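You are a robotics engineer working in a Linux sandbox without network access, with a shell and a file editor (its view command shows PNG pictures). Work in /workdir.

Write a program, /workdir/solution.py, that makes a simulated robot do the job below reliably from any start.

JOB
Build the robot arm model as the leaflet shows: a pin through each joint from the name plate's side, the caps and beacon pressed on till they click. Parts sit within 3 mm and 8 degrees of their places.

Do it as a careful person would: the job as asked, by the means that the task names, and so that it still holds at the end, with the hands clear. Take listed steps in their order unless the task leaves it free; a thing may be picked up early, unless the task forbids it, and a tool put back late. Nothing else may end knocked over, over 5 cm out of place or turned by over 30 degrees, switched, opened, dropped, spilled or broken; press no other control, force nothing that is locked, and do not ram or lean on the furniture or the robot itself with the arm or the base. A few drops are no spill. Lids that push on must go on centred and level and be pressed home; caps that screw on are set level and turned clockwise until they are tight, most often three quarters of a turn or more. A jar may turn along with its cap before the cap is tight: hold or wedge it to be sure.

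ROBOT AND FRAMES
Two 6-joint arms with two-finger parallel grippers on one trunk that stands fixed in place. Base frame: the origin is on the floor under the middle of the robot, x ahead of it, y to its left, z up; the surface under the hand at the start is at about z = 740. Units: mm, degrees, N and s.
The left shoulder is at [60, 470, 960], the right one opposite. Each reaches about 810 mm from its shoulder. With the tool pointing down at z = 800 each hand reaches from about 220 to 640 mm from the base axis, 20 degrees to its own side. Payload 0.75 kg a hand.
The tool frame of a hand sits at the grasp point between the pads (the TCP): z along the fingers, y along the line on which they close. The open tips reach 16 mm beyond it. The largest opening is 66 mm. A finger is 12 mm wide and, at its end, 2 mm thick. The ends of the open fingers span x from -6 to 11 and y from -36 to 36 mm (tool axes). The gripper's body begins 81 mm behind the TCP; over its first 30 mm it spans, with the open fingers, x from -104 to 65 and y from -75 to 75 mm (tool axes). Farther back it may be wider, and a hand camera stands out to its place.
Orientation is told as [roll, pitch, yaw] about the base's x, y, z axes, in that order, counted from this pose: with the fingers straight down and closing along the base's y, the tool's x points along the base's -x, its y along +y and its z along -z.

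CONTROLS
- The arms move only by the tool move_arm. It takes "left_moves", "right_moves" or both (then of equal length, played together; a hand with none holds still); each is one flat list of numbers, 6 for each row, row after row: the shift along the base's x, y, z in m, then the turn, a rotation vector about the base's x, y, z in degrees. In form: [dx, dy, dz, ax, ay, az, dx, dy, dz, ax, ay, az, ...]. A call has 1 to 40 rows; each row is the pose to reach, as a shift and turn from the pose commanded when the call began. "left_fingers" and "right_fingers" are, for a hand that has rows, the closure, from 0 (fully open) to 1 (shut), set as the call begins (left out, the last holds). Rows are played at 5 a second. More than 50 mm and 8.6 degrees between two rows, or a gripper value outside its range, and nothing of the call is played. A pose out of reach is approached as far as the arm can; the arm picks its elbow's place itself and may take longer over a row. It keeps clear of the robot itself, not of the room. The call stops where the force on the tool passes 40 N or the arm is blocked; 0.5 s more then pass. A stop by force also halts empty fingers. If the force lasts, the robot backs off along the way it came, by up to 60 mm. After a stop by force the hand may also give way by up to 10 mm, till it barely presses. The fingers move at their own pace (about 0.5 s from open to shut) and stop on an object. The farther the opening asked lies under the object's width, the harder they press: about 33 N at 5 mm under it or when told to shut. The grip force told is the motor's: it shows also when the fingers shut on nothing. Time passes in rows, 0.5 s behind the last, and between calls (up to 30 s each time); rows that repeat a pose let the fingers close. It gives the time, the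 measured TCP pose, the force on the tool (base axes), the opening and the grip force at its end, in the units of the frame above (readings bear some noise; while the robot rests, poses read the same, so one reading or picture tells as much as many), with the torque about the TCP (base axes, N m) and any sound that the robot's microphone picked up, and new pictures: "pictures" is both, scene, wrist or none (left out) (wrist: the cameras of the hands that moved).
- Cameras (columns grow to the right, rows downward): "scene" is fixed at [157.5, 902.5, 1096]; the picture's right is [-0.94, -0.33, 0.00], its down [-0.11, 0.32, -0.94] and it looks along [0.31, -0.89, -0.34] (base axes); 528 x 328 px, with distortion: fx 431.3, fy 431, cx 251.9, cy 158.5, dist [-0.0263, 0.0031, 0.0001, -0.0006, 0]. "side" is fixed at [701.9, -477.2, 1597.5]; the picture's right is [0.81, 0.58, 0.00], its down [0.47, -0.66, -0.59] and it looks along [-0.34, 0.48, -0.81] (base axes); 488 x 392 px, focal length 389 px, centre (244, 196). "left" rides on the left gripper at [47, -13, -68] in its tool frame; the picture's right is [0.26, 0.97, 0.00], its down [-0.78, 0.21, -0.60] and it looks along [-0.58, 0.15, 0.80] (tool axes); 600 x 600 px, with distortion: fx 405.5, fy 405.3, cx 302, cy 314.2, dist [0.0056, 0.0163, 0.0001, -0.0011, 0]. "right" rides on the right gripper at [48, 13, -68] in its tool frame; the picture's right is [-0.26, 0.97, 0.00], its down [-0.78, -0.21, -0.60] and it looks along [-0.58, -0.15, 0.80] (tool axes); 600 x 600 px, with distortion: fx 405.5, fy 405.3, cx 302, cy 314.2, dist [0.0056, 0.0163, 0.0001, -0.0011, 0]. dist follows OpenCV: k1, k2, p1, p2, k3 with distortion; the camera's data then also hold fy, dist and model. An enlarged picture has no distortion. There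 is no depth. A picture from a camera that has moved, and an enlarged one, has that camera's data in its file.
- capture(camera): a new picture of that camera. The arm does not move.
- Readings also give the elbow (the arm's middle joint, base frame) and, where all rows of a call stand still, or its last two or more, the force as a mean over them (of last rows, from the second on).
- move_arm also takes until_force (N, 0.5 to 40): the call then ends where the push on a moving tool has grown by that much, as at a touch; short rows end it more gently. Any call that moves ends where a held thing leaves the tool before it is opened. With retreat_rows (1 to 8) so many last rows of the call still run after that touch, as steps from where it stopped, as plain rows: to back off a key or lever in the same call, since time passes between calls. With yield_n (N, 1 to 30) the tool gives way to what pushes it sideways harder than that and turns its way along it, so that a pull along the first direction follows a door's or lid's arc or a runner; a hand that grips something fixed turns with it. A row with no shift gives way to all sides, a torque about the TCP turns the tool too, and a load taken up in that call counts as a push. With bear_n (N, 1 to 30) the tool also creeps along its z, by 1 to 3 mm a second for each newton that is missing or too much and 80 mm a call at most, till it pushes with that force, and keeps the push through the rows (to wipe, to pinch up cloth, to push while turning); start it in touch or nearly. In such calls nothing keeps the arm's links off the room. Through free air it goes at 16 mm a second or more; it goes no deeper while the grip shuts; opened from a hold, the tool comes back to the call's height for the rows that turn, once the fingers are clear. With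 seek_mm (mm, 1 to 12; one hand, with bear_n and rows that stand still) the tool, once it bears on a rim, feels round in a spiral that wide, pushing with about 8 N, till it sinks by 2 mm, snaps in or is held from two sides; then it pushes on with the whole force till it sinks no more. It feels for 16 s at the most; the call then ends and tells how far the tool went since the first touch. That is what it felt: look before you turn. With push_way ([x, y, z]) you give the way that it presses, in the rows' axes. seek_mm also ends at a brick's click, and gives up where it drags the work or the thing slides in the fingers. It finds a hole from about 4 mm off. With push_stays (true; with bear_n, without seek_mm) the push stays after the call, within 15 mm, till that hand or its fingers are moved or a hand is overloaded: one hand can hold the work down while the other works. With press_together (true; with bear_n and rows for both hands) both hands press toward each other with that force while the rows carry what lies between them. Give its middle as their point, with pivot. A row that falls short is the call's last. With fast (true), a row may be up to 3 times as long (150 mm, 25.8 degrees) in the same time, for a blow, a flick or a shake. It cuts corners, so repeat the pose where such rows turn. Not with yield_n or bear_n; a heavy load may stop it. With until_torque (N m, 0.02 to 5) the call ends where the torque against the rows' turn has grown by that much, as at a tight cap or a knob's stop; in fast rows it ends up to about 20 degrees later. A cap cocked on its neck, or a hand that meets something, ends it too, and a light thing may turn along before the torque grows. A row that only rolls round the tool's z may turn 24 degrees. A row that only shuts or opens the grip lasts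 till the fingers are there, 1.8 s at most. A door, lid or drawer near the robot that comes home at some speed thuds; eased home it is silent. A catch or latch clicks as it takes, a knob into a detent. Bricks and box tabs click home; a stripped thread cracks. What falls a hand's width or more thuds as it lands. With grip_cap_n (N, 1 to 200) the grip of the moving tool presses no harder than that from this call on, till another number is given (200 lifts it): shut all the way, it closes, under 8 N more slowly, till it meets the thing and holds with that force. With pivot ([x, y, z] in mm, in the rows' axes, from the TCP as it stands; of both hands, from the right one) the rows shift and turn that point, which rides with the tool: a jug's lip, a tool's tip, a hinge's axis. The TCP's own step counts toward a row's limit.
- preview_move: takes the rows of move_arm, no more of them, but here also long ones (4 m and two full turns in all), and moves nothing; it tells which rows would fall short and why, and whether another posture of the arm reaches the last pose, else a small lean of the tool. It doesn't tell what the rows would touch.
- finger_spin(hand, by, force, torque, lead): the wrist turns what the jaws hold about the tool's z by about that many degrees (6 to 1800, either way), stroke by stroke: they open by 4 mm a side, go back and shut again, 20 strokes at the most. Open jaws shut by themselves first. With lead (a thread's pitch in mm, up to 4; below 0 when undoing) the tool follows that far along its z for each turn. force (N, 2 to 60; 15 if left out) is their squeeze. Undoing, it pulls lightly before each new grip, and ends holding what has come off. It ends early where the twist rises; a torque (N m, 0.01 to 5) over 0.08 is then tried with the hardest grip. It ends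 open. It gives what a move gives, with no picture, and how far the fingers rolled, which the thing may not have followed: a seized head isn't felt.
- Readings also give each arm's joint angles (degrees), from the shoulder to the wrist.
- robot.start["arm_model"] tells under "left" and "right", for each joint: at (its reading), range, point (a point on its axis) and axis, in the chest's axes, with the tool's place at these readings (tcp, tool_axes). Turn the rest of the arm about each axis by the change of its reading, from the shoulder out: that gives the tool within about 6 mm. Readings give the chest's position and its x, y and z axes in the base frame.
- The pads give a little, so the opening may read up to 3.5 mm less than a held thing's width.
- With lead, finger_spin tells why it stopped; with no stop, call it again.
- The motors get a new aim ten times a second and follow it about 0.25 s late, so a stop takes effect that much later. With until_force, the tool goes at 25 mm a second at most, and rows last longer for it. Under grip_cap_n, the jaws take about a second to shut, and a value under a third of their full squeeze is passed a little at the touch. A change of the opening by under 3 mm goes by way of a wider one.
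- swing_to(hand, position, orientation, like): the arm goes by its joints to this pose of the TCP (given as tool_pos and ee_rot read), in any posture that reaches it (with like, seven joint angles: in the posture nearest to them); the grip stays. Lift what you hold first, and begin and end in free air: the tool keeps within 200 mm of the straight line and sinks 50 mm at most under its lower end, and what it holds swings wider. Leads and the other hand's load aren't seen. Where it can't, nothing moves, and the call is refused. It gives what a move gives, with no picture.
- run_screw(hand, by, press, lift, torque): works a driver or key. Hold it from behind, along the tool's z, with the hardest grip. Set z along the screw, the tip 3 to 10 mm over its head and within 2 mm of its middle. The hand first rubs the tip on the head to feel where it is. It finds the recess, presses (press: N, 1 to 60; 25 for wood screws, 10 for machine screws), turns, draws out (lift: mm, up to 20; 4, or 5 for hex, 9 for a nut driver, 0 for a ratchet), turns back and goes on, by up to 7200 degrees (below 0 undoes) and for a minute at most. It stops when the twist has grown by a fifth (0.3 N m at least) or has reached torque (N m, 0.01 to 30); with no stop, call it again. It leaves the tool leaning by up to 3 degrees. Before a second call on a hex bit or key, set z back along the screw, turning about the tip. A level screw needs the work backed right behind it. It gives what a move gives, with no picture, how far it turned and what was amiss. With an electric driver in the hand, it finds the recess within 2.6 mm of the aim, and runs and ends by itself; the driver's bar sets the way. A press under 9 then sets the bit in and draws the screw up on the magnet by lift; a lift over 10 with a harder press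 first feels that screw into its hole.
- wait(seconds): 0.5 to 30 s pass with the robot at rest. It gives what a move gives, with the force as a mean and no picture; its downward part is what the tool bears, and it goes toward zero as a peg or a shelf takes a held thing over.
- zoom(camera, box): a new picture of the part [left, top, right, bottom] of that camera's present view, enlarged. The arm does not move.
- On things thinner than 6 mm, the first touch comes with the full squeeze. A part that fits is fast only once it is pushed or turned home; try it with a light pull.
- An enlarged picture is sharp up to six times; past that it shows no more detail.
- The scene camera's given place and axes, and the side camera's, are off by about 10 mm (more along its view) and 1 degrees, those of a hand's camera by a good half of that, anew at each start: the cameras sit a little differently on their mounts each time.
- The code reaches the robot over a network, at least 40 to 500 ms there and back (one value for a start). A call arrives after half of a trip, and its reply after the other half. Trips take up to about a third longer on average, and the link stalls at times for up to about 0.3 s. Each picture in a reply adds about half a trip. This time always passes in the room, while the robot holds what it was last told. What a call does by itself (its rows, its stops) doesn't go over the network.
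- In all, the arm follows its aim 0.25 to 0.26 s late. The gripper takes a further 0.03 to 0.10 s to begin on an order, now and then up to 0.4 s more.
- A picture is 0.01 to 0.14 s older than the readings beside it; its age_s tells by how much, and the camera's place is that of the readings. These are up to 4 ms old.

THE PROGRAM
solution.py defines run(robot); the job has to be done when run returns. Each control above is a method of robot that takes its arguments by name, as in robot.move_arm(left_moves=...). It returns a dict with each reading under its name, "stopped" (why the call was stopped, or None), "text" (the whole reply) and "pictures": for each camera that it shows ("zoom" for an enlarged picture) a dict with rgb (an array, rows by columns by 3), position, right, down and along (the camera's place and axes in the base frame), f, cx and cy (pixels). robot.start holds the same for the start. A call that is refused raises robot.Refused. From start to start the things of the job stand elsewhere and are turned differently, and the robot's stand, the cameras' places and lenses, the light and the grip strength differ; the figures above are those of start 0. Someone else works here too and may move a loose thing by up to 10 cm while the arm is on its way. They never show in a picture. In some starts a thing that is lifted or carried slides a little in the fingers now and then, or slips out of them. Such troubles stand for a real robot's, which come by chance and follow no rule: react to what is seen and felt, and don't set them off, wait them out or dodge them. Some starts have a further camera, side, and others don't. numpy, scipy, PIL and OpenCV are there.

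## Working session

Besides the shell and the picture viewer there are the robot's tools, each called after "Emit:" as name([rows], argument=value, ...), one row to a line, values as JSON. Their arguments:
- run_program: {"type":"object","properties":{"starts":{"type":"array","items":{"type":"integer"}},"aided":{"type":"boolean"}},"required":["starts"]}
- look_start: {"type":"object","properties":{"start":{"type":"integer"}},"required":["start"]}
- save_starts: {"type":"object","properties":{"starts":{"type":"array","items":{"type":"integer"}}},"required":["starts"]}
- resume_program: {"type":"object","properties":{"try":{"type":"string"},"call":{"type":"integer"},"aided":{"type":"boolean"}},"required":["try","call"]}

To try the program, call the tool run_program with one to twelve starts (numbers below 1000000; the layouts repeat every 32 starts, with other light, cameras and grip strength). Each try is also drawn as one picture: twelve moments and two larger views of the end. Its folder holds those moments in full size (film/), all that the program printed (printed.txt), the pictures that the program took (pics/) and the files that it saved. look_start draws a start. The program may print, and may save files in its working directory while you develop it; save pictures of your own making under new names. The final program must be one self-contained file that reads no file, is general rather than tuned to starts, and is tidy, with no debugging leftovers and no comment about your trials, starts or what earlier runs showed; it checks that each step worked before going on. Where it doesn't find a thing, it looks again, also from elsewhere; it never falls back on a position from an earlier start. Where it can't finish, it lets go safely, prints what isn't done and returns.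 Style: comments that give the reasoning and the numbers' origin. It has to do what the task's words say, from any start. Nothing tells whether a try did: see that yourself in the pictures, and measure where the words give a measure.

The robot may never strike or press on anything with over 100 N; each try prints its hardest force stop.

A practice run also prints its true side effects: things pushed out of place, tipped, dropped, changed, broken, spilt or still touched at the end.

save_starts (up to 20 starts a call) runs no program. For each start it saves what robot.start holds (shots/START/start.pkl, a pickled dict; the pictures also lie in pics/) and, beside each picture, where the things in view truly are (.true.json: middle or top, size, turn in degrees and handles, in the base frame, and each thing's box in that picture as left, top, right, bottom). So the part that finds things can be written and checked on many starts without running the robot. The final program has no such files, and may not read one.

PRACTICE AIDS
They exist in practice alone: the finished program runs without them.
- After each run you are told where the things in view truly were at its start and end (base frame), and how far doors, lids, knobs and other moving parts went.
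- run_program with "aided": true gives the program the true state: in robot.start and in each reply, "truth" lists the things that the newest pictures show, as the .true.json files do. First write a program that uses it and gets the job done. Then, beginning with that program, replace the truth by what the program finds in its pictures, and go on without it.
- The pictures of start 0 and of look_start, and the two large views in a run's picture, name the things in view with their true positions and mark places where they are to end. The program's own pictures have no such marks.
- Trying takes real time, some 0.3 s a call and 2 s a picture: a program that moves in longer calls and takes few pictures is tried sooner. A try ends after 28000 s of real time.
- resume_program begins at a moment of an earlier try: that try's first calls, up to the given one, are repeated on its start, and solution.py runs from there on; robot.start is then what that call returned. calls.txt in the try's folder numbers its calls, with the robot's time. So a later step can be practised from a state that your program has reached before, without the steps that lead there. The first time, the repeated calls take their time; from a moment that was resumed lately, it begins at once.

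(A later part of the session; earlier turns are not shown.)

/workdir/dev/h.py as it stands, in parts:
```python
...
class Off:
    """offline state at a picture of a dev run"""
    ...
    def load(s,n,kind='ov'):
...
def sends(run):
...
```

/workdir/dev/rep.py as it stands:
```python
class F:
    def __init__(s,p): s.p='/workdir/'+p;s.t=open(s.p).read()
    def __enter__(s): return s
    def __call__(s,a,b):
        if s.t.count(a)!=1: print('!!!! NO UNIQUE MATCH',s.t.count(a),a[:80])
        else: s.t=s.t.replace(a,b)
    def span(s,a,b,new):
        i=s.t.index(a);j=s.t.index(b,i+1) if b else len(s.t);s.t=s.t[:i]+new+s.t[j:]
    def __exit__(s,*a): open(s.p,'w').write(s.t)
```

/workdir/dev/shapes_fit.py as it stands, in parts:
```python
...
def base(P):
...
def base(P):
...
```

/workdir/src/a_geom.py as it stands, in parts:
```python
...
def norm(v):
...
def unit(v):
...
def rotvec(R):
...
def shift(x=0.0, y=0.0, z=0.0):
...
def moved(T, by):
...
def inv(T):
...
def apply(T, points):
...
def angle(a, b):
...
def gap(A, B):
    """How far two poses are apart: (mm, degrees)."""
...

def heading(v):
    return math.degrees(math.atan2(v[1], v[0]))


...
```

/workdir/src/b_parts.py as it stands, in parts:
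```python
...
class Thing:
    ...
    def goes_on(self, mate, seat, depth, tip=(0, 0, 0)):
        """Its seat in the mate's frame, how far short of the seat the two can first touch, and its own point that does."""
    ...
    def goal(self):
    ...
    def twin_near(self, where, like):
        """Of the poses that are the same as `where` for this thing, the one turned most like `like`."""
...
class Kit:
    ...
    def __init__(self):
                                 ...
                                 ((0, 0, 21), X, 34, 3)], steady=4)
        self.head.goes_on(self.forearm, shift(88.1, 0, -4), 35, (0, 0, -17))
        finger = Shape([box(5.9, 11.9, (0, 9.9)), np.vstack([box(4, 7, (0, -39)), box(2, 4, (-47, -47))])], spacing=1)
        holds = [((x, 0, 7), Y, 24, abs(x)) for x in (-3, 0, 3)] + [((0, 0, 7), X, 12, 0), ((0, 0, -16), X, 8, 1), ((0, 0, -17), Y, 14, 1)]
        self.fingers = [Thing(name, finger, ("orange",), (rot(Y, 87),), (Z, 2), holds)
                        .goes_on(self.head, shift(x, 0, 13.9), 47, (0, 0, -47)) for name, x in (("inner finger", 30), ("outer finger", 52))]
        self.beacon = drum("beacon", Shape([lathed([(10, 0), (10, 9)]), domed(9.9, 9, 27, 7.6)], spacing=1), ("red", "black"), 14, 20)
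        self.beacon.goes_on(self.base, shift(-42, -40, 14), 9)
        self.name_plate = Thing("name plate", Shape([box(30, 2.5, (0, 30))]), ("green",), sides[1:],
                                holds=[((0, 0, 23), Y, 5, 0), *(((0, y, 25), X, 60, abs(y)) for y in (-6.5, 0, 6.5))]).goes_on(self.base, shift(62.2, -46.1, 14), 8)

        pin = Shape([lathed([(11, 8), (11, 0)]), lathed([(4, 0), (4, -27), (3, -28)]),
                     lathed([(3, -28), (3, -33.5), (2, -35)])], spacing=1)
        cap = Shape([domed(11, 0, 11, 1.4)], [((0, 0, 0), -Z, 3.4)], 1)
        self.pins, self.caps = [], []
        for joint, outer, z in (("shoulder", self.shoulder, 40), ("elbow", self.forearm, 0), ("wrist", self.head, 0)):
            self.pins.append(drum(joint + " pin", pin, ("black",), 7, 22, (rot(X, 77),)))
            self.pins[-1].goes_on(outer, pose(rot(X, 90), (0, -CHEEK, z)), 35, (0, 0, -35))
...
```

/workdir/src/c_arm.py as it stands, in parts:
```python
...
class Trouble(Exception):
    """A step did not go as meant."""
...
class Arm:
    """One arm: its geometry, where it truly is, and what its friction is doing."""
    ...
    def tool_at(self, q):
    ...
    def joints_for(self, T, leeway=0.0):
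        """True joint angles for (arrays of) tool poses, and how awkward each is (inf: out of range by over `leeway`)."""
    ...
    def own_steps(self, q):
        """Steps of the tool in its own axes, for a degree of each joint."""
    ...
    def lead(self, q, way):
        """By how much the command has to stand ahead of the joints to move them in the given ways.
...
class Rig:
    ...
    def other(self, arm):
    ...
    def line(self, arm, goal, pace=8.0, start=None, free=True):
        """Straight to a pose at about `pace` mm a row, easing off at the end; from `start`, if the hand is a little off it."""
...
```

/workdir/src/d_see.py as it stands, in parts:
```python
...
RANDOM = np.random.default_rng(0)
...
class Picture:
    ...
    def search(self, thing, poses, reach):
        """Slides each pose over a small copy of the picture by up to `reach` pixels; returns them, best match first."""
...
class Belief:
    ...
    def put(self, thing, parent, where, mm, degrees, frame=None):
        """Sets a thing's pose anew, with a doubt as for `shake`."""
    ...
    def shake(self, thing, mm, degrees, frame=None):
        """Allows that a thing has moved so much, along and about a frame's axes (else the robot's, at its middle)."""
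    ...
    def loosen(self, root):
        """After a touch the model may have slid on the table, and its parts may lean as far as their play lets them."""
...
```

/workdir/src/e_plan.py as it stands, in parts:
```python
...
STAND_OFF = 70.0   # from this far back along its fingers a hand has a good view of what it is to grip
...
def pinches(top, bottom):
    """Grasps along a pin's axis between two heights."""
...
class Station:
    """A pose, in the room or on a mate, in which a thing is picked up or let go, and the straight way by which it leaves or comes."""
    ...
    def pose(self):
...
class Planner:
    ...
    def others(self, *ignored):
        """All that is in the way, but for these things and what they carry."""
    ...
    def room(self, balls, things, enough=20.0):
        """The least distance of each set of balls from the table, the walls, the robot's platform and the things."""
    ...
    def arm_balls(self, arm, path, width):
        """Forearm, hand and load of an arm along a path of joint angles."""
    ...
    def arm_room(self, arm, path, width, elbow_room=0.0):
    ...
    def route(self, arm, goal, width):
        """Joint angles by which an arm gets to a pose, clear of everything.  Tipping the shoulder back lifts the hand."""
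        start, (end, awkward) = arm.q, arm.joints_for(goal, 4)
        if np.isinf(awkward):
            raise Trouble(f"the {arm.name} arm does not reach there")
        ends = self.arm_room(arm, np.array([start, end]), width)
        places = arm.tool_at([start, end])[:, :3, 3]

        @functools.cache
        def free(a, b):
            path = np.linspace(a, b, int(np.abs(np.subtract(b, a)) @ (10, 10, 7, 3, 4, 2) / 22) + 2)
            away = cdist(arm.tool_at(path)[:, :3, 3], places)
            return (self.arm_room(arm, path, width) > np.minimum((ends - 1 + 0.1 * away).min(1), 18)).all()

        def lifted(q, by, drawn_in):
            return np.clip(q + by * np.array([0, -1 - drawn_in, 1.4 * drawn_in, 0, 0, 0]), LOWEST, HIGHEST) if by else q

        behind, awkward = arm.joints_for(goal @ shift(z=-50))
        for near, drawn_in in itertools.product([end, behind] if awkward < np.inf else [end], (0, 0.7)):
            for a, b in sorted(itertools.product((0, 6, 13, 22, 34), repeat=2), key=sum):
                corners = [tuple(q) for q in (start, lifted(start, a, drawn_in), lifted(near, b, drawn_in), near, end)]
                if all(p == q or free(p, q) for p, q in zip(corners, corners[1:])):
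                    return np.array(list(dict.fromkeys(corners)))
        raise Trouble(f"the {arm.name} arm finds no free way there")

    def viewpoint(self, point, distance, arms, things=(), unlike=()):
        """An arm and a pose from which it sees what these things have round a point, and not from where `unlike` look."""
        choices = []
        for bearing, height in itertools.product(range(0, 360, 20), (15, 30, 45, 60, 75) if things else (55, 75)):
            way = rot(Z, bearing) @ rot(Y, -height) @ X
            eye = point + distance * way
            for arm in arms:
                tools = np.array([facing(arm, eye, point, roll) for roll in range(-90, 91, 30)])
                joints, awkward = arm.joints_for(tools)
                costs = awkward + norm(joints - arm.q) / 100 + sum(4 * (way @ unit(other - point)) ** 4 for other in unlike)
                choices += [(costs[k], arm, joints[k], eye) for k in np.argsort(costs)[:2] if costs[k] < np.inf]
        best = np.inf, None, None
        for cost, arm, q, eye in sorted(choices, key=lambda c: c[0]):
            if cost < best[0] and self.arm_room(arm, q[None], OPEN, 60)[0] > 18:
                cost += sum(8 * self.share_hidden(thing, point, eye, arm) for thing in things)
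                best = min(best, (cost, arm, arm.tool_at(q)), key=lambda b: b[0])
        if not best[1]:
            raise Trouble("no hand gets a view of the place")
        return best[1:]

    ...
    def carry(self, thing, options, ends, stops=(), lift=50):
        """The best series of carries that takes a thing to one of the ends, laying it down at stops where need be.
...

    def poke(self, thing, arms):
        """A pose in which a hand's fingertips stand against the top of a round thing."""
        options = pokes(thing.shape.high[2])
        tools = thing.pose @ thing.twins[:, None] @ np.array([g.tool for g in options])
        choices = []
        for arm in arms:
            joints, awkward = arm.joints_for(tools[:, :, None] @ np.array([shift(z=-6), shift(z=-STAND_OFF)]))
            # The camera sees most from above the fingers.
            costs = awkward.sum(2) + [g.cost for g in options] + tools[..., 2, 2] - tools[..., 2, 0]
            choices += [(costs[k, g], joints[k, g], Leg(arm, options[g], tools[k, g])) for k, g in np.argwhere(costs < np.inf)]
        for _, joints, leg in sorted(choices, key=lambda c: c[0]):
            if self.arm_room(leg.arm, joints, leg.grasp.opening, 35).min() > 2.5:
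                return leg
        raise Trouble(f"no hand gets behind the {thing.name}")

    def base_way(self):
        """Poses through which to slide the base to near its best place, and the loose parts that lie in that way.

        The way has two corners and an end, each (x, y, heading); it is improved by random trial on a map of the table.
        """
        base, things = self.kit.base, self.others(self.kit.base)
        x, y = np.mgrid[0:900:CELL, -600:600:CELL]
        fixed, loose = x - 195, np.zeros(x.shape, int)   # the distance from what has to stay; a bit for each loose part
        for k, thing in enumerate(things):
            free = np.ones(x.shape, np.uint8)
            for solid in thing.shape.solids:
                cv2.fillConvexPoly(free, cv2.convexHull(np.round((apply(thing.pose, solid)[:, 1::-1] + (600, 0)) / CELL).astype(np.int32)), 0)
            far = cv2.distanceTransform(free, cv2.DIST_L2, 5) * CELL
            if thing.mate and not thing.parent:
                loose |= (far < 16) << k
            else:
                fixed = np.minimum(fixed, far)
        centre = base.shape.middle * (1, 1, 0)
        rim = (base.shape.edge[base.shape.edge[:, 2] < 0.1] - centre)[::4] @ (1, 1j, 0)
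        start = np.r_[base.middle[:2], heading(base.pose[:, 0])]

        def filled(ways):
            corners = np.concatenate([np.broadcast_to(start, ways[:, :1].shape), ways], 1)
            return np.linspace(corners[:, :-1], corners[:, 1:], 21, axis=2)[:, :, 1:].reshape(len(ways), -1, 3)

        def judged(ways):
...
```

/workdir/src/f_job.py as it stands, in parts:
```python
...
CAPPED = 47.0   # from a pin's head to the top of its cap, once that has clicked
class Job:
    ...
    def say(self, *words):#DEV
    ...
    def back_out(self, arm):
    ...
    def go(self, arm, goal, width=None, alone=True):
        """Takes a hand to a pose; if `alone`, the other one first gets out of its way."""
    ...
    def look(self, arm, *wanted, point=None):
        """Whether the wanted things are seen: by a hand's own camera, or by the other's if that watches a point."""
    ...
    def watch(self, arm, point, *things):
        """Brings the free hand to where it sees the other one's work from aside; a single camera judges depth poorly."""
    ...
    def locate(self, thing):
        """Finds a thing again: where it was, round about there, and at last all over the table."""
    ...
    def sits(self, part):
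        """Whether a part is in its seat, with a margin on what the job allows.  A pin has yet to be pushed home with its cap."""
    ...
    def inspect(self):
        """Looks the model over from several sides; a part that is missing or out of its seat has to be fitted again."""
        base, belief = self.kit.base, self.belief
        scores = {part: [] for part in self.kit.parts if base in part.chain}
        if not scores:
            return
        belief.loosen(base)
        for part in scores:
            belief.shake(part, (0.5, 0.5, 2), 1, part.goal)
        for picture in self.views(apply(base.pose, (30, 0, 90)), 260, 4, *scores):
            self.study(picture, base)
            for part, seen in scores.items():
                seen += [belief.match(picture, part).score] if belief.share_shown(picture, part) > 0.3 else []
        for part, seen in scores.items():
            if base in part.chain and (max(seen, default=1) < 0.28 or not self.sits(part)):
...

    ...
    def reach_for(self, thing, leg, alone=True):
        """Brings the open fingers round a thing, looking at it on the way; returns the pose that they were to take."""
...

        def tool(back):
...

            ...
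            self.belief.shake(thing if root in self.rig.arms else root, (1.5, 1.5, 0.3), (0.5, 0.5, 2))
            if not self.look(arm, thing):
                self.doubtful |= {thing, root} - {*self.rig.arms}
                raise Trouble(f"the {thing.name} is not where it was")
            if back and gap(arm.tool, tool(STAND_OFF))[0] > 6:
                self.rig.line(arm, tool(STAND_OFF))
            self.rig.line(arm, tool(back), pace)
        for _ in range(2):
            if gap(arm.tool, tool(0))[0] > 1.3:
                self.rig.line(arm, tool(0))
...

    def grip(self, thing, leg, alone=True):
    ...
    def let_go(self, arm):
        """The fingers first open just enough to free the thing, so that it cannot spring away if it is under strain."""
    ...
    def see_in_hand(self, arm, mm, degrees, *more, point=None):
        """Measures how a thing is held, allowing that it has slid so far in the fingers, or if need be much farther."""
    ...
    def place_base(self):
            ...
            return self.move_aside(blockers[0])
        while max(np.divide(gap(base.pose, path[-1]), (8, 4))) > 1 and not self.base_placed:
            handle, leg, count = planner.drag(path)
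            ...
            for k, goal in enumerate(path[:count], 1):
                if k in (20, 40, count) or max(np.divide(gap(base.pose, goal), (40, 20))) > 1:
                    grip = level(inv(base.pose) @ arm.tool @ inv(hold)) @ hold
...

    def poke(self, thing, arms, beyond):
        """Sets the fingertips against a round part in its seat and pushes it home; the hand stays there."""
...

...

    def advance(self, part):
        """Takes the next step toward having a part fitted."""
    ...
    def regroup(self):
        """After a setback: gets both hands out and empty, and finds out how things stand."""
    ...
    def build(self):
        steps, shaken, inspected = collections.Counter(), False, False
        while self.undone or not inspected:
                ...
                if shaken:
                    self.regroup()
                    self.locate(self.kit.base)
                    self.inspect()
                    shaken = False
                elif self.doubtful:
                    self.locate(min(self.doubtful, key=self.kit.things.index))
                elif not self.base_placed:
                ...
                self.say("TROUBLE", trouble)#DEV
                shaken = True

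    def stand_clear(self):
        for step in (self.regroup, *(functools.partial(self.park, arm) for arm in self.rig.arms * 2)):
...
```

```bash
cd /workdir; cat > dev/m4.py <<'E'
from h import *
import re
D=[]
for run in ('029','030','031','032'):
    R={int(l.split()[0]):l for l in open(glob.glob(f'/workdir/runs/{run}*/replies.txt')[0])}
    for e in sends(run):
        a=Arm(e['arm']);l=R[e['n']]
        try: F=np.array(eval(re.search(e['arm']+r'_contact_force: (\[.*?\])',l)[1]));M=np.array(eval(re.search(e['arm']+r'_torque: (\[.*?\])',l)[1]))
        except: continue
        q=e['after'];T=a.tool_at(q);J=a.own_steps(q)
        tau=J.T@np.r_[T[:3,:3].T@F/1000*57.3,T[:3,:3].T@M]
        d=e['cmds'][-1]-q-a.lead(q+e['offsets'],0)
        D.append((tau,d))
        if run=='032' and e['n'] in (724,725,726,737): print(e['n'],F,M,tau,d)
tau,d=np.transpose(D,(1,0,2))
for j in range(6):
    k,b=np.polyfit(d[:,j],-tau[:,j],1);print(j,'Nm/rad',round(k*57.3,1),round(b,2),'res',np.std(-tau[:,j]-k*d[:,j]-b).round(2),'sd',tau[:,j].std().round(2),d[:,j].std().round(2), 'inv',(57.3/np.polyfit(-tau[:,j],d[:,j],1)[0]).round(1))
E
cd dev; python m4.py; python zc.py 032 "name plate" 90 757 763 771 756 765 770
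```

```text
724 [-0.4 -2.3  4.4] [-0.16  0.1  -0.13] [-0.58 -1.97 -0.49 -0.37  0.8  -0.03] [ 0.19  1.99 -0.85  0.39  0.1  -0.2 ]
725 [ -4.3 -13.9  10.8] [0.02 0.13 0.03] [-1.7  -3.63  0.59 -0.45  3.07 -0.02] [ 0.19  2.07 -0.15  0.44 -0.62  0.36]
726 [ -4.1 -14.   14.2] [-0.03  0.16  0.05] [-1.82 -5.59 -0.38 -0.93  3.21 -0.08] [ 0.12  2.42  0.05  0.74 -0.6   0.31]
737 [-1.2  1.5 16.8] [-0.28  0.05 -0.13] [ 0.94 -9.99 -5.13 -1.36  0.03 -0.03] [-0.22  2.53  0.49  0.78 -0.57  0.17]
0 Nm/rad 14.2 0.02 res 0.59 sd 0.59 0.15 inv 3624.8
1 Nm/rad 30.5 -0.01 res 1.18 sd 1.31 1.07 inv 161.9
2 Nm/rad 141.3 0.04 res 1.25 sd 1.65 0.44 inv 333.7
3 Nm/rad 17.9 0.01 res 0.21 sd 0.23 0.26 inv 134.7
4 Nm/rad 12.4 0.01 res 1.19 sd 1.19 0.29 inv 4650.0
5 Nm/rad 2.1 -0.0 res 0.03 sd 0.04 0.31 inv 21.6
```

View /workdir/pics/m.png

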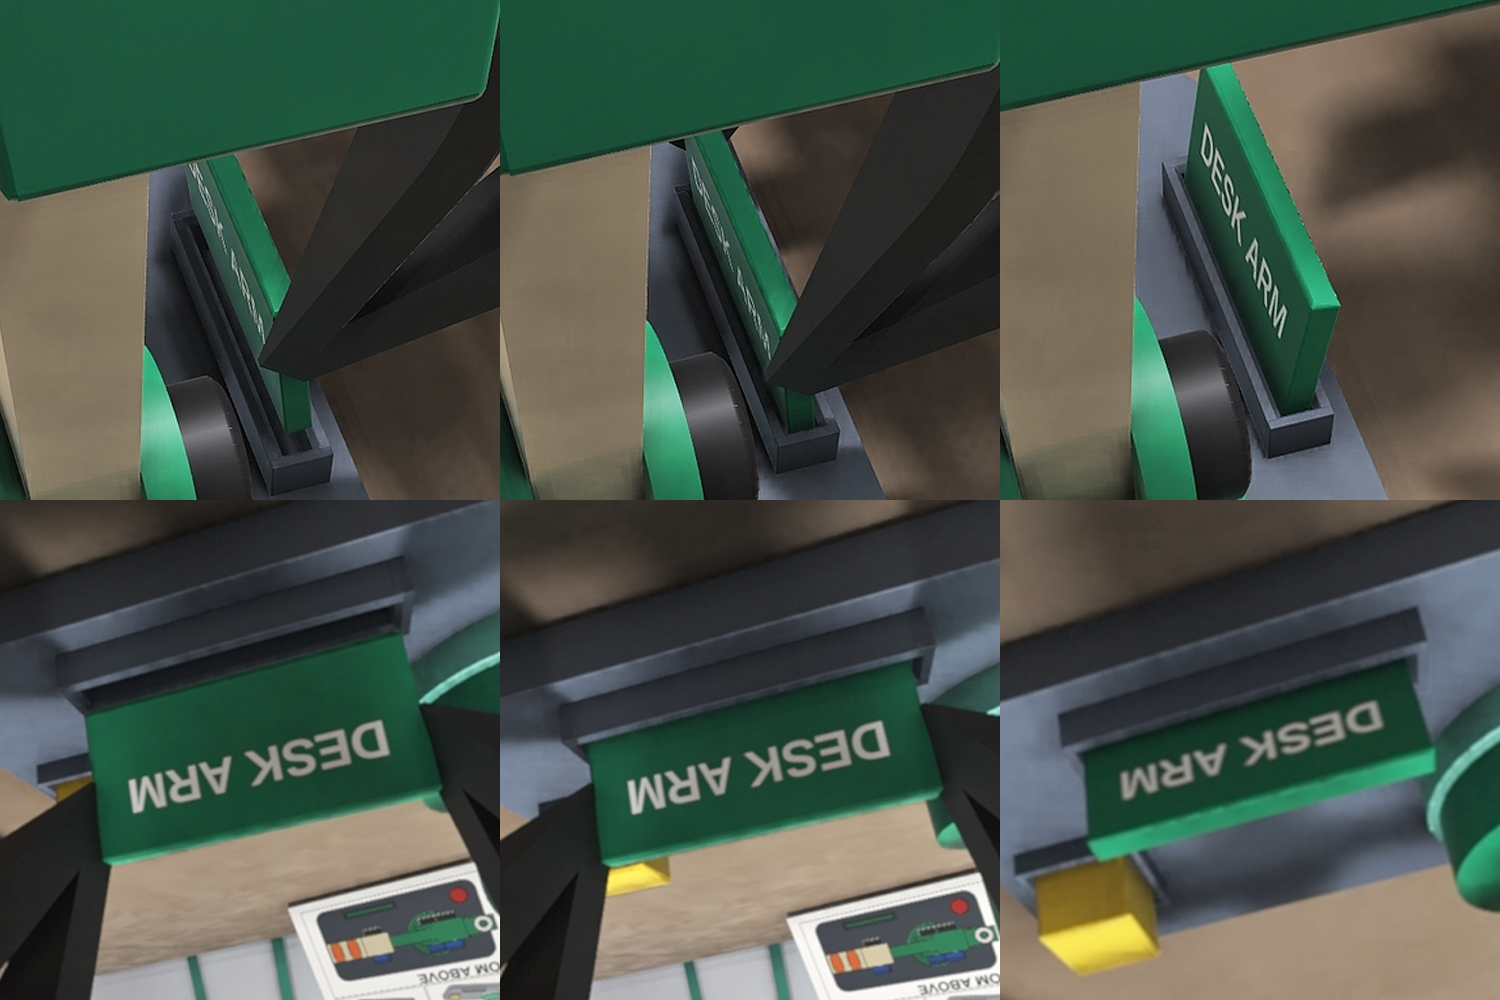

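```bash
cd /workdir; cat > dev/tr.py <<'E'
"""tr.py run name : true centre whenever it changes"""
from h import *
o=Off(sys.argv[1]);last={}
for n in o.ns:
    S=pickle.load(open(f'{o.run}/ov/{n}.pkl','rb'))
    c=sorted(tuple(t['centre']) for t in S['truth'] or [] if sys.argv[2] in t['name'])
    if c and c!=last: print(n,c,end='; ');last=c
E
cd dev; python tr.py 030 plate; python tr.py 031 plate; python tr.py 032 plate; echo; python tr.py 032 "model base"; python -c "
import pickle;print([t for t in pickle.load(open('/workdir/runs/032_start1/ov/771.pkl','rb'))['truth'] if 'plate' in t['name']])"
```

```text
252 [(415.0, -360.0, 761.0)]; 357 [(415.0, -360.0, 761.0)]; 435 [(415.0, -359.0, 761.0)]; 565 [(414.0, -363.0, 761.0)]; 602 [(414.0, -363.0, 761.0)]; 750 [(331.0, -35.0, 787.0)]; 753 [(333.0, -34.0, 783.0)]; 754 [(332.0, -34.0, 782.0)]; 756 [(332.0, -36.0, 780.0)]; 757 [(332.0, -35.0, 780.0)]; 759 [(334.0, -33.0, 776.0)]; 762 [(333.0, -34.0, 775.0)]; 763 [(332.0, -35.0, 770.0)]; 765 [(332.0, -36.0, 769.0)]; 770 [(329.0, -35.0, 769.0)]; 
602 [(371.0, -23.0, 760.0)]; 730 [(372.0, -19.0, 760.0)]; 739 [(373.0, -17.0, 760.0)]; 759 [(374.0, -16.0, 760.0)]; [{'name': 'green name plate', 'centre': [329.0, -35.0, 769.0], 'size': [60.0, 5.0, 30.0], 'yaw': 78.0, 'tilt': 8, 'foot_top_z': [754.0, 784.0]}]
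```

```bash
cd /workdir; cat > /tmp/e.py <<'E'
import sys;sys.path.insert(0,'dev')
from rep import *
with F('src/b_parts.py') as r:
    r('''("green",), sides[1:],
                                holds=[((0, 0, 23), Y, 5, 0), *(((0, y, 25), X, 60, abs(y)) for y in (-6.5, 0, 6.5))]).goes_on(self.base, shift(62.2, -46.1, 14), 8)''',
    '''("green",), sides[1:], (Z, 2),
                                [((0, 0, 23), Y, 5, 0)] + [((0, y, 25), X, 60, abs(y)) for y in (-6.5, 0, 6.5)])
        self.name_plate.goes_on(self.base, shift(62.2, -46.1, 14), 8)''')
with F('src/f_job.py') as r:
    r.span('    def poke(self, thing','    def advance(','''    def poke(self, thing, arms):
        """Sets the fingertips against a round part in its seat and eases it home; the hand stays there."""
        leg = self.planner.poke(thing, arms)
        arm = leg.arm

        def tool(short):
            return thing.twin_near(thing.goal, leg.first @ inv(leg.grasp.tool)) @ shift(z=short) @ leg.grasp.tool

        start = tool(thing.short) @ shift(z=-STAND_OFF)
        self.go(arm, start, leg.grasp.opening, alone=len(arms) > 1)
        arm.way_out, arm.opening = start, leg.grasp.opening
        self.look(arm, thing, thing.mate)
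        self.rig.line(arm, tool(thing.short + 6))
        self.look(arm, thing, thing.mate)
        self.say("poke", thing.name, thing.short, angle(leg.first[:3, 2], -Z))#DEV
        self.rig.line(arm, tool(-0.5), 2, free=False)
        return arm

    def press_down(self, arm):
        """Pushes till a click is heard, which takes some 17 N.  The arm is a spring of 0.5 to 1.3 N/mm: pressing is aiming lower."""
        start, clicks = arm.tool, self.rig.clicks
        for before, lower in itertools.pairwise((0, 8, 14, 19, 24, 29, 34)):
            if self.rig.clicks == clicks and arm.force[2] < 28:
                self.rig.line(arm, moved(start, -lower * Z), 3, moved(start, -before * Z), free=False)
                self.say("press", lower, arm.force, self.rig.clicks - clicks)#DEV

    def insert(self, leg):
        """Lines a held part up with its seat by eye, and feeds it in by steps, watching whether it goes."""
        arm, part, kit, rig = leg.arm, leg.arm.held, self.kit, self.rig
        gate, hover = apply(part.goal, part.tip + part.depth * Z), norm(leg.station.away)
        end = 1.5 if part in kit.pins + kit.caps else 0.5
        # A finger that rubs its slot's inner wall drags the head down and onto itself, and locks; the outer wall gives way.
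        outward = 1.2 * (part in kit.fingers)

        def tool(short):
            return moved(part.twin_near(part.goal, leg.last @ part.local) @ inv(part.local), part.goal[:3, :3] @ (outward, 0, short))

        def measure(mm, degrees):
            """How far the part's tip is off its line, how far short of its seat, and how the part is tilted."""
            self.see_in_hand(arm, mm, degrees, part.mate, point=gate)
            T = inv(part.goal) @ part.twin_near(part.pose, part.goal)
            x, y, z = apply(T, part.tip) - part.tip
            self.say("at", np.array([x, y, z]), rotvec(T), arm.force)#DEV
            return math.hypot(x - outward, y), z, angle(T[:3, 2], Z)

        def feed():
            for _ in range(5):
                rig.line(arm, tool(part.depth + 5), 6)
                aside, left, tilt = measure(0.3, 0.7)
                if aside < 1.3:
                    break
            # From here on the line is kept: the mate gives way to the part, and to follow it would bend the model over.
            seated, axis, stalls = tool(0), part.goal[:3, 2], 0
            while left > end + 1.5 and aside < 4 and stalls < 3:
                step = left - end if left < end + 16 else 12
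                rig.line(arm, moved(seated, axis * (axis @ (arm.tool - seated)[:3, 3] - step)), 3, free=False)
                self.belief.loosen(kit.base)
                before, (aside, left, tilt) = left, measure(0.8, 2)
                if before - left < 0.6 * step:   # the joints' friction may swallow a step, but on the rim or cocked it is a jam
                    stalls += 3 if abs(left - part.depth + 0.5) < 1.5 or tilt > 3.5 else 1
            # A finger that is well in slides home by itself; the name plate tips over in its slot unless let go upright.
            near_enough = 30 if part in kit.fingers else min(end + 4, part.depth - 2)
            return aside < 4 and left < near_enough and (tilt < 2.5 or part is not kit.name_plate)

        clicks = rig.clicks
        self.go(arm, tool(hover))
        self.watch(rig.other(arm), gate, part, part.mate)
        measure(2, 5)
        if part in kit.caps:   # the pin slides at a touch, so the other hand has to back it
            self.poke(kit.pin_of[part], [rig.other(arm)])
            measure(0.3, 0.7)
        for _ in range(5):
            arm.way_out = tool(hover)
            if feed():
                break
            self.say("STUCK")#DEV
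            self.back_out(arm)
            self.belief.loosen(kit.base)
            measure(2, 5)
        else:
            raise Trouble(f"the {part.name} does not go into its seat")
        if part is kit.beacon:
            self.press_down(arm)
        self.let_go(arm)
        self.back_out(rig.other(arm))
        self.belief.put(part, part.mate, part.twin_near(part.pose, part.goal), 0, 0)
        self.belief.loosen(kit.base)
        self.belief.shake(part, (1, 1, 3), 3, part.goal)
        if rig.clicks > clicks:
            self.unclicked.discard(part)
        if not (self.look(arm, part, point=gate) and self.sits(part)):
            raise Trouble(f"the {part.name} does not sit right")

    def press_on(self, part):
        """A cap is squeezed on against its pin's head, which puts no load on the model; the beacon is pushed down."""
        rig, clicks = self.rig, self.rig.clicks
        if part is self.kit.beacon:
            arm, home = self.poke(part, rig.arms), False
            self.press_down(arm)
        else:
            pin = self.kit.pin_of[part]
            bottom = apply(inv(pin.pose) @ part.pose, part.shape.high * Z)[2]
            legs, _ = self.planner.carry(pin, pinches(pin.shape.high[2], bottom), [Station(pin.pose, 0 * Z)], lift=0)
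            if not legs:
                raise Trouble(f"no hand gets at the {part.name}")
            arm = legs[0].arm
            self.reach_for(pin, legs[0])
            rig.grip(arm, 0)
            home = CAPPED - 4 < arm.width < CAPPED - 0.9   # the pads give by some 1.4 mm
            self.say("pinched", arm.width)#DEV
        self.say("pressed", part.name, rig.clicks - clicks)#DEV
        if home or rig.clicks > clicks:
            self.unclicked.discard(part)
        self.back_out(arm)
        self.belief.loosen(self.kit.base)
        self.look(arm, part)
        if part in self.unclicked:
            raise Trouble(f"the {part.name} has not clicked")

''')
E
python /tmp/e.py; dev/go 031 599 2
```

```text
RESUME = "/workdir/runs/031_start1/ck/599.pkl"; MAXSHAKE = 2
2203 lines
```

Emit:
resume_program(try="031_start1", call=599, aided=true)

```text
start 1: the program ran to its end; ended at 1760 s after 176 calls; force stops 0; side effects: none; picture: runs/033_start1/film.png
truly, at the start (base frame, mm): model base middle [331.0, -27.0, 760.0], turned 57.0 degrees; pale green base ring middle [267.0, 161.0, 745.0], turned 71.0 degrees; green shoulder middle [493.0, -9.0, 769.0], turned 179.0 degrees; model motor middle [539.0, -343.0, 754.0], turned 82.0 degrees; cream upper arm middle [421.0, 286.0, 753.0], turned -109.0 degrees; green forearm middle [614.0, 206.0, 761.0], turned -86.0 degrees; steel counterweight middle [621.0, 57.0, 747.0], turned 124.0 degrees; cream gripper head middle [426.0, 438.0, 753.0], turned 127.0 degrees; orange finger middle [465.0, 144.0, 774.0], turned -91.0 degrees; orange finger middle [518.0, 143.0, 774.0], turned -91.0 degrees; black joint pin middle [384.0, -211.0, 757.0], turned -88.0 degrees; black joint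 pin middle [386.0, -259.0, 757.0], turned -88.0 degrees; black joint pin middle [388.0, -307.0, 757.0], turned -88.0 degrees; yellow cube middle [544.0, -118.0, 751.0], turned 131.0 degrees; green name plate middle [415.0, -360.0, 761.0], turned 2.0 degrees; blue pin cap middle [441.0, -208.0, 757.0], turned -88.0 degrees
truly, at the end (base frame, mm): model base middle [373.0, -18.0, 760.0], turned -102.0 degrees; pale green base ring middle [388.0, 15.0, 759.0], turned 60.0 degrees; green shoulder middle [391.0, 29.0, 793.0], turned -102.0 degrees; model motor middle [397.0, 54.0, 795.0], turned -155.0 degrees; cream upper arm middle [390.0, 23.0, 850.0], turned 78.0 degrees; green forearm middle [387.0, 8.0, 895.0], turned -102.0 degrees; steel counterweight middle [400.0, 67.0, 921.0], turned 103.0 degrees; cream gripper head middle [370.0, -76.0, 889.0], turned -102.0 degrees; orange finger middle [368.0, -82.0, 882.0], turned -102.0 degrees; orange finger middle [364.0, -104.0, 880.0], turned -102.0 degrees; black joint pin middle [373.0, -53.0, 887.0], turned -102.0 degrees; black joint pin middle [392.0, 32.0, 896.0], turned -102.0 degrees; black joint pin middle [387.0, 15.0, 803.0], turned -102.0 degrees; yellow cube middle [366.0, -92.0, 765.0], turned 168.0 degrees; green name plate middle [330.0, -36.0, 769.0], turned 78.0 degrees; blue pin cap middle [393.0, -58.0, 887.0], turned -102.0 degrees
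                          ^^^^^^^^^^^^^^^^^^^^^^^^^^^^^^
RuntimeError: dev stop
```

```bash
cd /workdir; dev/lg 033 | grep -v " look "
```

```text
599 0s CHECKPOINT inner finger cpu 1
599 0s plan inner finger [3.5] [('left', 24, 29, 28)]
606 1350s grip inner finger [-0.3 0.1 -0.7 -0.3 -0.1 0.1] 22.9
611 1361s at [ 1.1 -0.7 67.5] [-0.9 2.5 -0.1] [-4.8 6.4 -1.3]
614 1366s at [ 1.8 1.2 53.3] [ 0.1 0.2 -0.2] [ 7.7 -11.2 2.1]
617 1369s at [ 1.3 0.7 52.3] [ 0.1 -0. -0.1] [ 9. -11.9 1.5]
620 1374s at [ 0.2 0.6 43.2] [ 0.3 -1.2 -0.1] [ 7.2 -10.6 1.8]
623 1379s at [-1.5 -0.3 34.4] [ 0.4 -2.4 -0.2] [ 7.9 -11.3 0.7]
626 1384s at [-1.3 -0.2 26.7] [ 0.5 -3.5 -0. ] [ 1.6 -1.8 4. ]
629 1389s at [-0.4 -0.2 26.1] [ 0.6 -7.7 0.1] [ 4.2 -9.9 9.5]
634 1398s sits inner finger [-0.2 -0.1 0.9 -0.5 1.1 0.6]
634 1398s CHECKPOINT outer finger cpu 9
634 1398s plan outer finger [3.6] [('left', 24, 40, 35)]
641 1418s grip outer finger [-1.6 1.5 -0.5 -0.6 -0.1 0.2] 23.0
646 1430s at [ 2.7 -0.9 68.4] [-0.2 -0.6 -0.1] [-5.5 8.9 -1.8]
649 1435s at [ 2. -0.2 52.5] [ 0.2 -0.1 -0.2] [ 7.7 -13.4 1.6]
652 1439s at [ 1.6 0.4 42.2] [ 0.6 -0.3 -0.3] [ 8.5 -12.4 1.4]
655 1444s at [ 0.1 0.1 32.3] [ 0.6 -0.5 -0.2] [ 6. -7.4 0.4]
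658 1449s at [ 0.5 0.4 19.4] [ 0.7 -0.2 0.3] [ 1.4 -1.7 2.6]
661 1454s at [-0.4 0.5 5.7] [0.7 0.9 0.1] [ 1.4 -1.8 2.3]
664 1459s at [0.7 0.6 1.2] [ 0.4 -0.4 0.3] [0.3 0.7 1.9]
669 1468s sits outer finger [ 0.3 0.3 0.9 0.1 1.2 -0. ]
669 1468s CHECKPOINT beacon cpu 18
669 1468s plan beacon [2.8] [('right', 20, 40, 40)]
676 1497s grip beacon [ 1.3 0. -1.4 0.1 0.1 -0.2] 18.5
681 1512s at [ 0.1 -2.6 21.2] [-5.5 0.3 0. ] [-1.5 -3.9 2.2]
684 1516s at [-0.4 0.1 14.5] [-0.1 0.6 0. ] [-1.2 -5.7 1.7]
687 1521s at [ 0.4 -0.4 2.1] [ 1.8 0.5 -0. ] [-2.1 -9.5 2.7]
690 1524s at [ 0. -0.3 1.2] [ 2.1 0.3 -0. ] [-2.9 -8.6 3. ]
691 1529s press 8 [-2.4 -2.5 7.9] 0
692 1531s press 14 [ -3.7 -11. 11.9] 0
693 1533s press 19 [ -3.4 -10.4 15. ] 0
694 1535s press 24 [-3.8 -6.8 16.6] 1
699 1542s sits beacon [-0.6 -0.2 0.3 -0.3 0. 0. ]
699 1542s CHECKPOINT name plate cpu 29
699 1542s plan name plate [2.2] [('right', 60, 34, 35)]
702 1561s TROUBLE the name plate is not where it was
702 1561s CHECKPOINT name plate shaken cpu 34
703 1564s locate base
717 1638s sits ring [-0.3 -0.1 -0.5 0.6 0.2 -0. ]
717 1638s sits cube [ 0.5 -0.7 1.1 2. -1.3 -0.6]
717 1638s sits shoulder [ 0.2 -0.3 1. 0.6 -0.1 0.2]
717 1638s sits motor [0.1 0.5 0.1 0.1 0.6 0. ]
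717 1638s sits upper arm [ 1. 0.4 1.1 -0.6 1.4 -0.2]
717 1638s sits shoulder pin [ 0. -0.4 0.2 0.5 0.7 -0. ]
717 1638s sits shoulder cap [ 0.2 0.1 -1.3 2.7 1.4 -0. ]
717 1638s sits forearm [-0.1 0.1 -0.3 0.2 1.6 -0.1]
717 1638s sits elbow pin [ 0.1 -0.8 0.4 0.8 0.8 -0. ]
717 1638s sits elbow cap [0. 0. 0. 0. 0. 0.]
717 1638s sits counterweight [ 0.1 0. 0.1 -0.1 -0.2 0. ]
717 1638s sits gripper head [ 0. -0.1 -0. -0.3 1.4 -0. ]
717 1638s sits wrist pin [ 0.1 -0.9 -0.4 1.2 -0.1 0. ]
717 1638s sits wrist cap [-0. 0.3 -0.2 -4.1 0.2 0. ]
717 1638s sits inner finger [ 0.1 -0.4 0.8 0.6 -0.1 -0.6]
717 1638s sits outer finger [ 0.5 0.2 0.8 0.7 -0.2 -0.6]
717 1638s sits beacon [-0.4 -0.3 0.4 -1.1 -0.5 0. ]
717 1638s CHECKPOINT name plate cpu 71
717 1638s locate pin tray
721 1648s CHECKPOINT name plate cpu 71
721 1648s locate name plate
725 1655s CHECKPOINT name plate cpu 72
725 1655s plan name plate [2.3] [('right', 60, 34, 35)]
731 1671s grip name plate [-0.5 -0.2 -0.9 -0.1 0.1 0.1] 58.9
736 1688s at [-1. -1.1 19.5] [-1.9 0.6 0.3] [-1.8 -3.7 1.8]
739 1692s at [ 0.9 0.3 12.4] [-0.6 -0.1 0.1] [-1.6 -5.8 1.8]
742 1696s at [ 0.2 -0.1 0. ] [-3.7 -0.2 -0.1] [-0.7 -6.2 2.1]
742 1696s STUCK
745 1700s at [-0. 0.2 19.2] [-0.3 0.1 -0. ] [ 2.4 6.5 -3.7]
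748 1704s at [ 0.8 0.7 12. ] [-0.5 -0.1 0.2] [0.8 1.2 1.5]
751 1709s at [-0.1 -0.1 0.2] [-4.2 -0.2 0.1] [-2. -5. 2.5]
751 1709s STUCK
754 1713s at [ 0.1 -1.5 20.6] [-1.2 0.2 0.2] [ 2.9 7.4 -3.7]
757 1716s at [ 1.1 0.1 13.2] [-0.9 -0. 0.1] [-1.2 -5.6 1.5]
760 1721s at [-0.5 -0.4 0.1] [-3.1 0.1 0. ] [-1.8 -6.5 3.4]
760 1721s STUCK
763 1725s at [ 0.5 -0.3 19.2] [-2.8 0.2 0. ] [ 1.7 7. -4.1]
766 1729s at [ 0.7 -0. 12.6] [-0.7 0.1 0.2] [-1.4 -4.9 1.8]
769 1734s at [ 0.2 -0.7 0.3] [-0.4 -0.2 0.1] [-0.3 -6.2 1.8]
774 1742s sits name plate [-0.3 -0.2 -0.2 0.2 -0.1 0.1]
774 1742s CHECKPOINT base cpu 87
774 1742s TROUBLE the left arm finds no free way there
774 1742s CHECKPOINT base shaken cpu 96
774 1742s locate base
775 1760s TROUBLE the base is not to be found
775 1760s CHECKPOINT base shaken cpu 112
775 1760s Traceback (most recent call last):
 File "solution.py", line 2193, in run
 File "solution.py", line 2202, in script
 File "solution.py", line 2089, in build
 File "solution.py", line 2170, in step
RuntimeError: dev stop
775 1760s CHECKPOINT end cpu 112
```

```bash
cd /workdir; for r in 029 031 033; do ls -l --time-style=+%T runs/$r*/ov/*.pkl | awk '{print $6}' | sort | sed -n '1p;$p' | tr '\n' ' '; ls runs/$r*/ov/*.pkl | wc -l; done; cat > dev/m5.py <<'E'
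from h import *
o=Off('033');o.load(774,'ck');pl=o.pl;L,R=o.arms
for a in o.arms: print(a.q,a.tool[:3,3],a.tool[:3,2],pl.arm_room(a,a.q[None],a.width),pl.room(pl.arm_balls(a,a.q[None],a.width),pl.others()))
for by in (0,1,2,4,6,10,13,22): print(by,[pl.arm_room(L,(L.q+by*np.array([0,-1-d,1.4*d,0,0,0]))[None],66) for d in (0,.7)])
import cProfile,pstats
cProfile.run("pl.viewpoint(apply(o.kit.base.pose,(30,0,90)),260,o.arms,o.kit.parts,[])",'/tmp/p');pstats.Stats('/tmp/p').sort_stats('cumtime').print_stats(8)
E
cd dev; python m5.py | cut -c1-150 | grep -v "^$"
```

```text
16:04:07 16:10:20 100
16:32:02 16:43:56 141
17:21:46 17:29:42 87
[-27.9   41.43  85.65 -62.66  73.1  -43.22] [401.14  97.31 859.65] [-0.43 -0.74 -0.53] [18.55] [18.55]
[ 80.03  38.24  85.95 -46.97  66.59 115.11] [274.34 -24.49 842.15] [ 0.66 -0.14 -0.74] [-3.04] [-3.04]
0 [array([18.53]), array([18.53])]
1 [array([18.76]), array([15.3])]
2 [array([15.54]), array([9.43])]
4 [array([13.73]), array([1.52])]
6 [array([14.29]), array([-1.44])]
10 [array([11.]), array([20.])]
13 [array([20.]), array([20.])]
22 [array([20.]), array([20.])]
Tue Dec 22 17:33:12 2026    /tmp/p
         9290935 function calls (8962971 primitive calls) in 9.858 seconds
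   Ordered by: cumulative time
   List reduced from 148 to 8 due to restriction <8>
   ncalls  tottime  percall  cumtime  percall filename:lineno(function)
        1    0.000    0.000    9.858    9.858 {built-in method builtins.exec}
        1    0.000    0.000    9.858    9.858 <string>:1(<module>)
        1    0.004    0.004    9.858    9.858 /workdir/src/e_plan.py:202(viewpoint)
      293    0.001    0.000    9.406    0.032 {built-in method builtins.sum}
     2147    0.004    0.000    9.404    0.004 /workdir/src/e_plan.py:216(<genexpr>)
     2034    0.796    0.000    9.401    0.005 /workdir/src/e_plan.py:222(share_hidden)
    38646    2.659    0.000    5.753    0.000 /workdir/src/a_geom.py:211(hides)
   270072    0.190    0.000    2.030    0.000 /workdir/src/a_geom.py:20(norm)
```

```bash
cd /workdir; cat > dev/m5.py <<'E'
from h import *
o=Off('033');o.load(774,'ck');pl=o.pl;L,R=o.arms
b=pl.arm_balls(R,R.q[None],R.width)[0];r=pl.room(b[:,None],pl.others());k=r.argmin();print(b[k],apply(inv(R.tool),b[k,:3]),R.tool,[(t.name,pl.room(b,[t])) for t in pl.others() if pl.room(b,[t])<19][:3],pl.room(b,[]))
E
cd dev; python m5.py; cd ..; ls runs/033*/film; python dev/mont.py -c 2 -s 700 -o pics/m.png $(ls runs/033*/film/* | tail -2)
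```

```text
[186.09 -20.35 851.96  13.  ] [ 58.2 -13.6 -65.8] [[ -0.73   0.2    0.66 274.34]
 [  0.14   0.98  -0.14 -24.49]
 [ -0.67  -0.01  -0.74 842.15]
 [  0.     0.     0.     1.  ]] [('base', np.float64(-3.0392546287514506)), ('finger tray', np.float64(-3.0392546287514506)), ('pin tray', np.float64(-3.0392546287514506))] -3.0392546287514506
00_1330s.png
01_1406s.png
02_1406s.png
03_1480s.png
04_1480s.png
05_1561s.png
06_1561s.png
07_1648s.png
08_1648s.png
09_1735s.png
10_1735s.png
11_1760s.png
```

View /workdir/runs/033_start1/film.png

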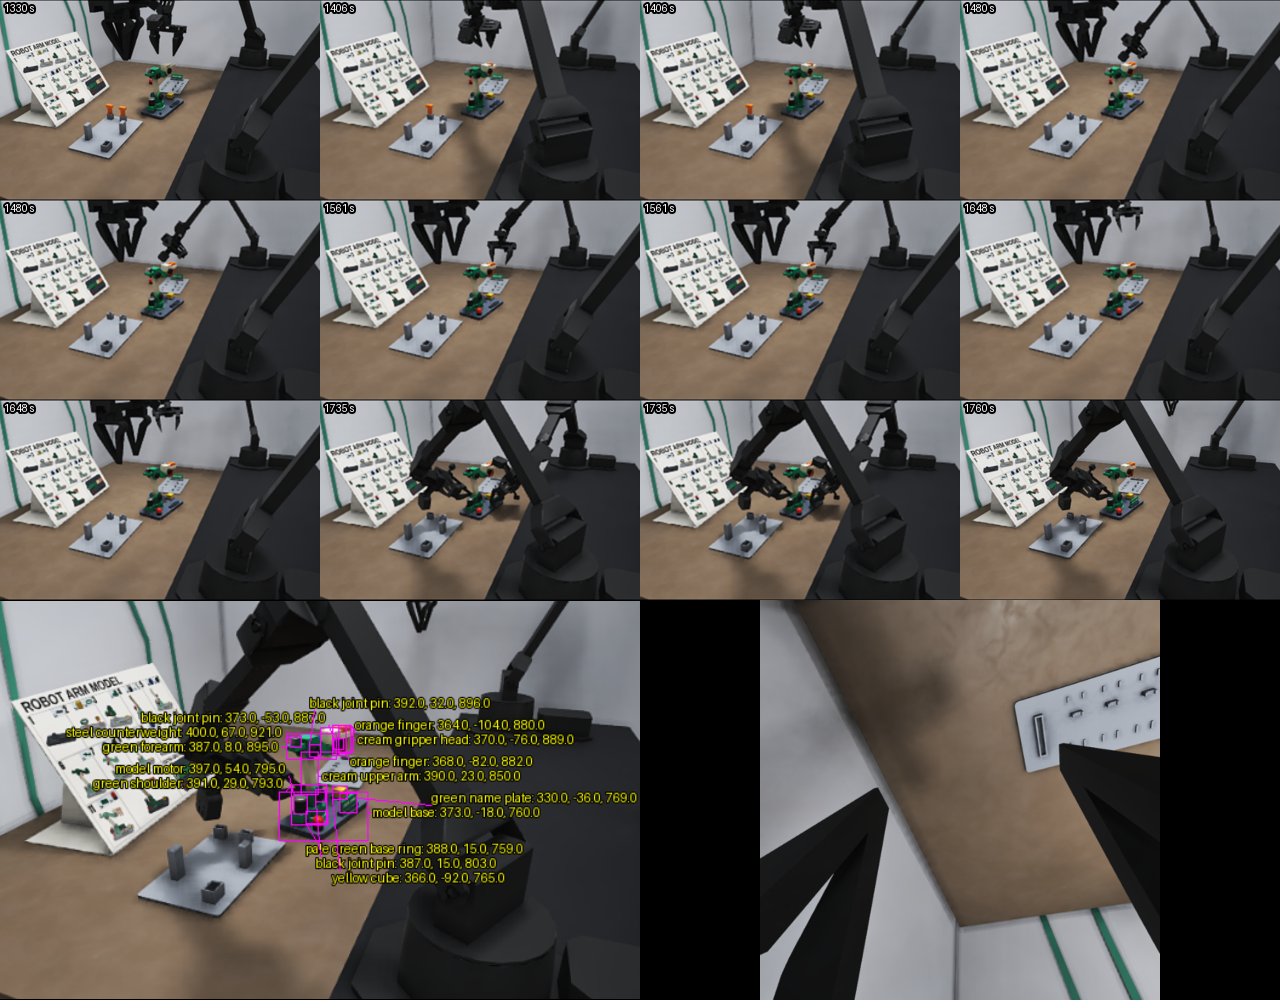

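```bash
cd /workdir; cat > /tmp/e.py <<'E'
import sys;sys.path.insert(0,'dev')
from rep import *
with F('src/e_plan.py') as r:
    r('''        def free(a, b):''','''        def free(a, b, room=18):''')
    r('''(ends - 1 + 0.1 * away).min(1), 18)).all()''','''(ends - 1 + room / 180 * away).min(1), room)).all()''')
    r('''        raise Trouble(f"the {arm.name} arm finds no free way there")
''','''        # Else ways are grown at random from both ends till two of them meet.
        trees = [[tuple(start)]], [[tuple(end)]]
        for k in range(500):
            aim = lifted(RANDOM.normal((start, end)[RANDOM.integers(2)], 25), 25, 0)
            way = min(trees[k % 2], key=lambda w: norm(aim - w[-1]))
            new = tuple(way[-1] + unit(aim - w[-1] if False else aim - way[-1]) * RANDOM.uniform(4, 20))
            if free(way[-1], new, 13):
                trees[k % 2].append(way + [new])
                out, back = (min(tree, key=lambda w: norm(np.subtract(new, w[-1]))) for tree in trees)
                if free(out[-1], back[-1], 13):
                    return np.array(out + back[::-1])
        raise Trouble(f"the {arm.name} arm finds no free way there")
'''.replace("aim - w[-1] if False else ",""))
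    r('''(15, 30, 45, 60, 75) if things else (55, 75)):''','''(15, 30, 45, 60, 75)):''')
    r('''for other in unlike)
''','''for other in unlike)
                costs += 0 if things else 4 * (1 - way[2]) ** 1.5
''')
with F('src/f_job.py') as r:
    r('260, 4, *scores)','270, 4)')
    r.span('            if not self.look(arm, thing):\n                self.doubtful |=','            if back and gap','''            if not self.look(arm, thing):
                self.belief.shake(thing, 5, 10)
                if not self.look(arm, thing):
                    self.doubtful |= {thing, root} - {*self.rig.arms}
                    raise Trouble(f"the {thing.name} is not where it was")
            if not root.parent and differ(tool(0), leg.first, 14, 8) and root not in self.rig.arms:
                raise Trouble(f"the {thing.name} does not lie as planned for")
'''.replace("not root.parent and ",""))
    r('max(np.divide(gap(base.pose, path[-1]), (8, 4))) > 1','differ(base.pose, path[-1], 8, 4)')
    r('max(np.divide(gap(base.pose, goal), (40, 20))) > 1','differ(base.pose, goal, 40, 20)')
    r('''or tilt > 3.5 else 1
            # A finger that is well in slides home by itself; the name plate tips over in its slot unless let go upright.
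            near_enough = 30 if part in kit.fingers else min(end + 4, part.depth - 2)
            return aside < 4 and left < near_enough and (tilt < 2.5 or part is not kit.name_plate)
''','''or tilt > 3.5 else 1
            # A finger that is well in slides home by itself.
            if aside > 4 or left > (32 if part in kit.fingers else min(end + 4, part.depth - 2)):
                return False
            for _ in range(5):   # the name plate tips over in its slot unless it is let go upright
                if part is not kit.name_plate or tilt < 2:
                    return True
                rig.line(arm, moved(arm.tool, -20 * part.pose[:3, 2] * (1, 1, 0)), free=False)
                tilt = measure(0.8, 3)[2]
            return False
''')
    r('''                    self.regroup()
                    self.locate(self.kit.base)
                    self.inspect()
                    shaken = False
''','''                    self.regroup()
                    if at_model:
                        self.locate(self.kit.base)
                        self.inspect()
                    shaken = at_model = False
''')
    r('''steps, shaken, inspected = collections.Counter(), False, False''','''steps, shaken, at_model, inspected = collections.Counter(), False, False, False''')
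    r('''                shaken = True
''','''                shaken = True
                at_model |= any(norm((arm.tool[:3, 3] - self.kit.base.middle) * (1, 1, 0.5)) < 160 for arm in self.rig.arms)
''')
with F('src/a_geom.py') as r:
    r('''def heading(v):''','''def differ(A, B, mm, degrees):
    return np.greater(gap(A, B), (mm, degrees)).any()


def heading(v):''')
E
python /tmp/e.py; cat > dev/m5.py <<'E'
from h import *
o=Off('033');o.load(774,'ck');pl=o.pl;L,R=o.arms
for i in range(3):
    t=time.time();print(len(pl.route(L,pose(np.diag([-1.0, 1, -1]), (280, 450, 1080)),66)),time.time()-t)
eyes=[];P=apply(o.kit.base.pose,(30,0,90))
for a in o.arms: a.reading=a.joints_for(pose(np.diag([-1.0, 1, -1]), (280, 450*a.side, 1080)))[0]
for i in range(4):
    t=time.time();a,T=pl.viewpoint(P,270,o.arms,(),eyes);eyes.append((T@a.mount)[:3,3]);print(a.name,unit(eyes[-1]-P),time.time()-t)
E
cd dev; python m5.py; cd ..; dev/go - 0 6
```

```text
6 1.3516042232513428
3 1.1511399745941162
3 1.0706534385681152
right [-0.26 -0.45  0.86] 0.11994719505310059
left [-0.09  0.48  0.87] 0.11821675300598145
right [ 0.34 -0.61  0.72] 0.11885738372802734
left [-0.82  0.29  0.49] 0.12172770500183105
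RESUME = None; MAXSHAKE = 6
2231 lines
```

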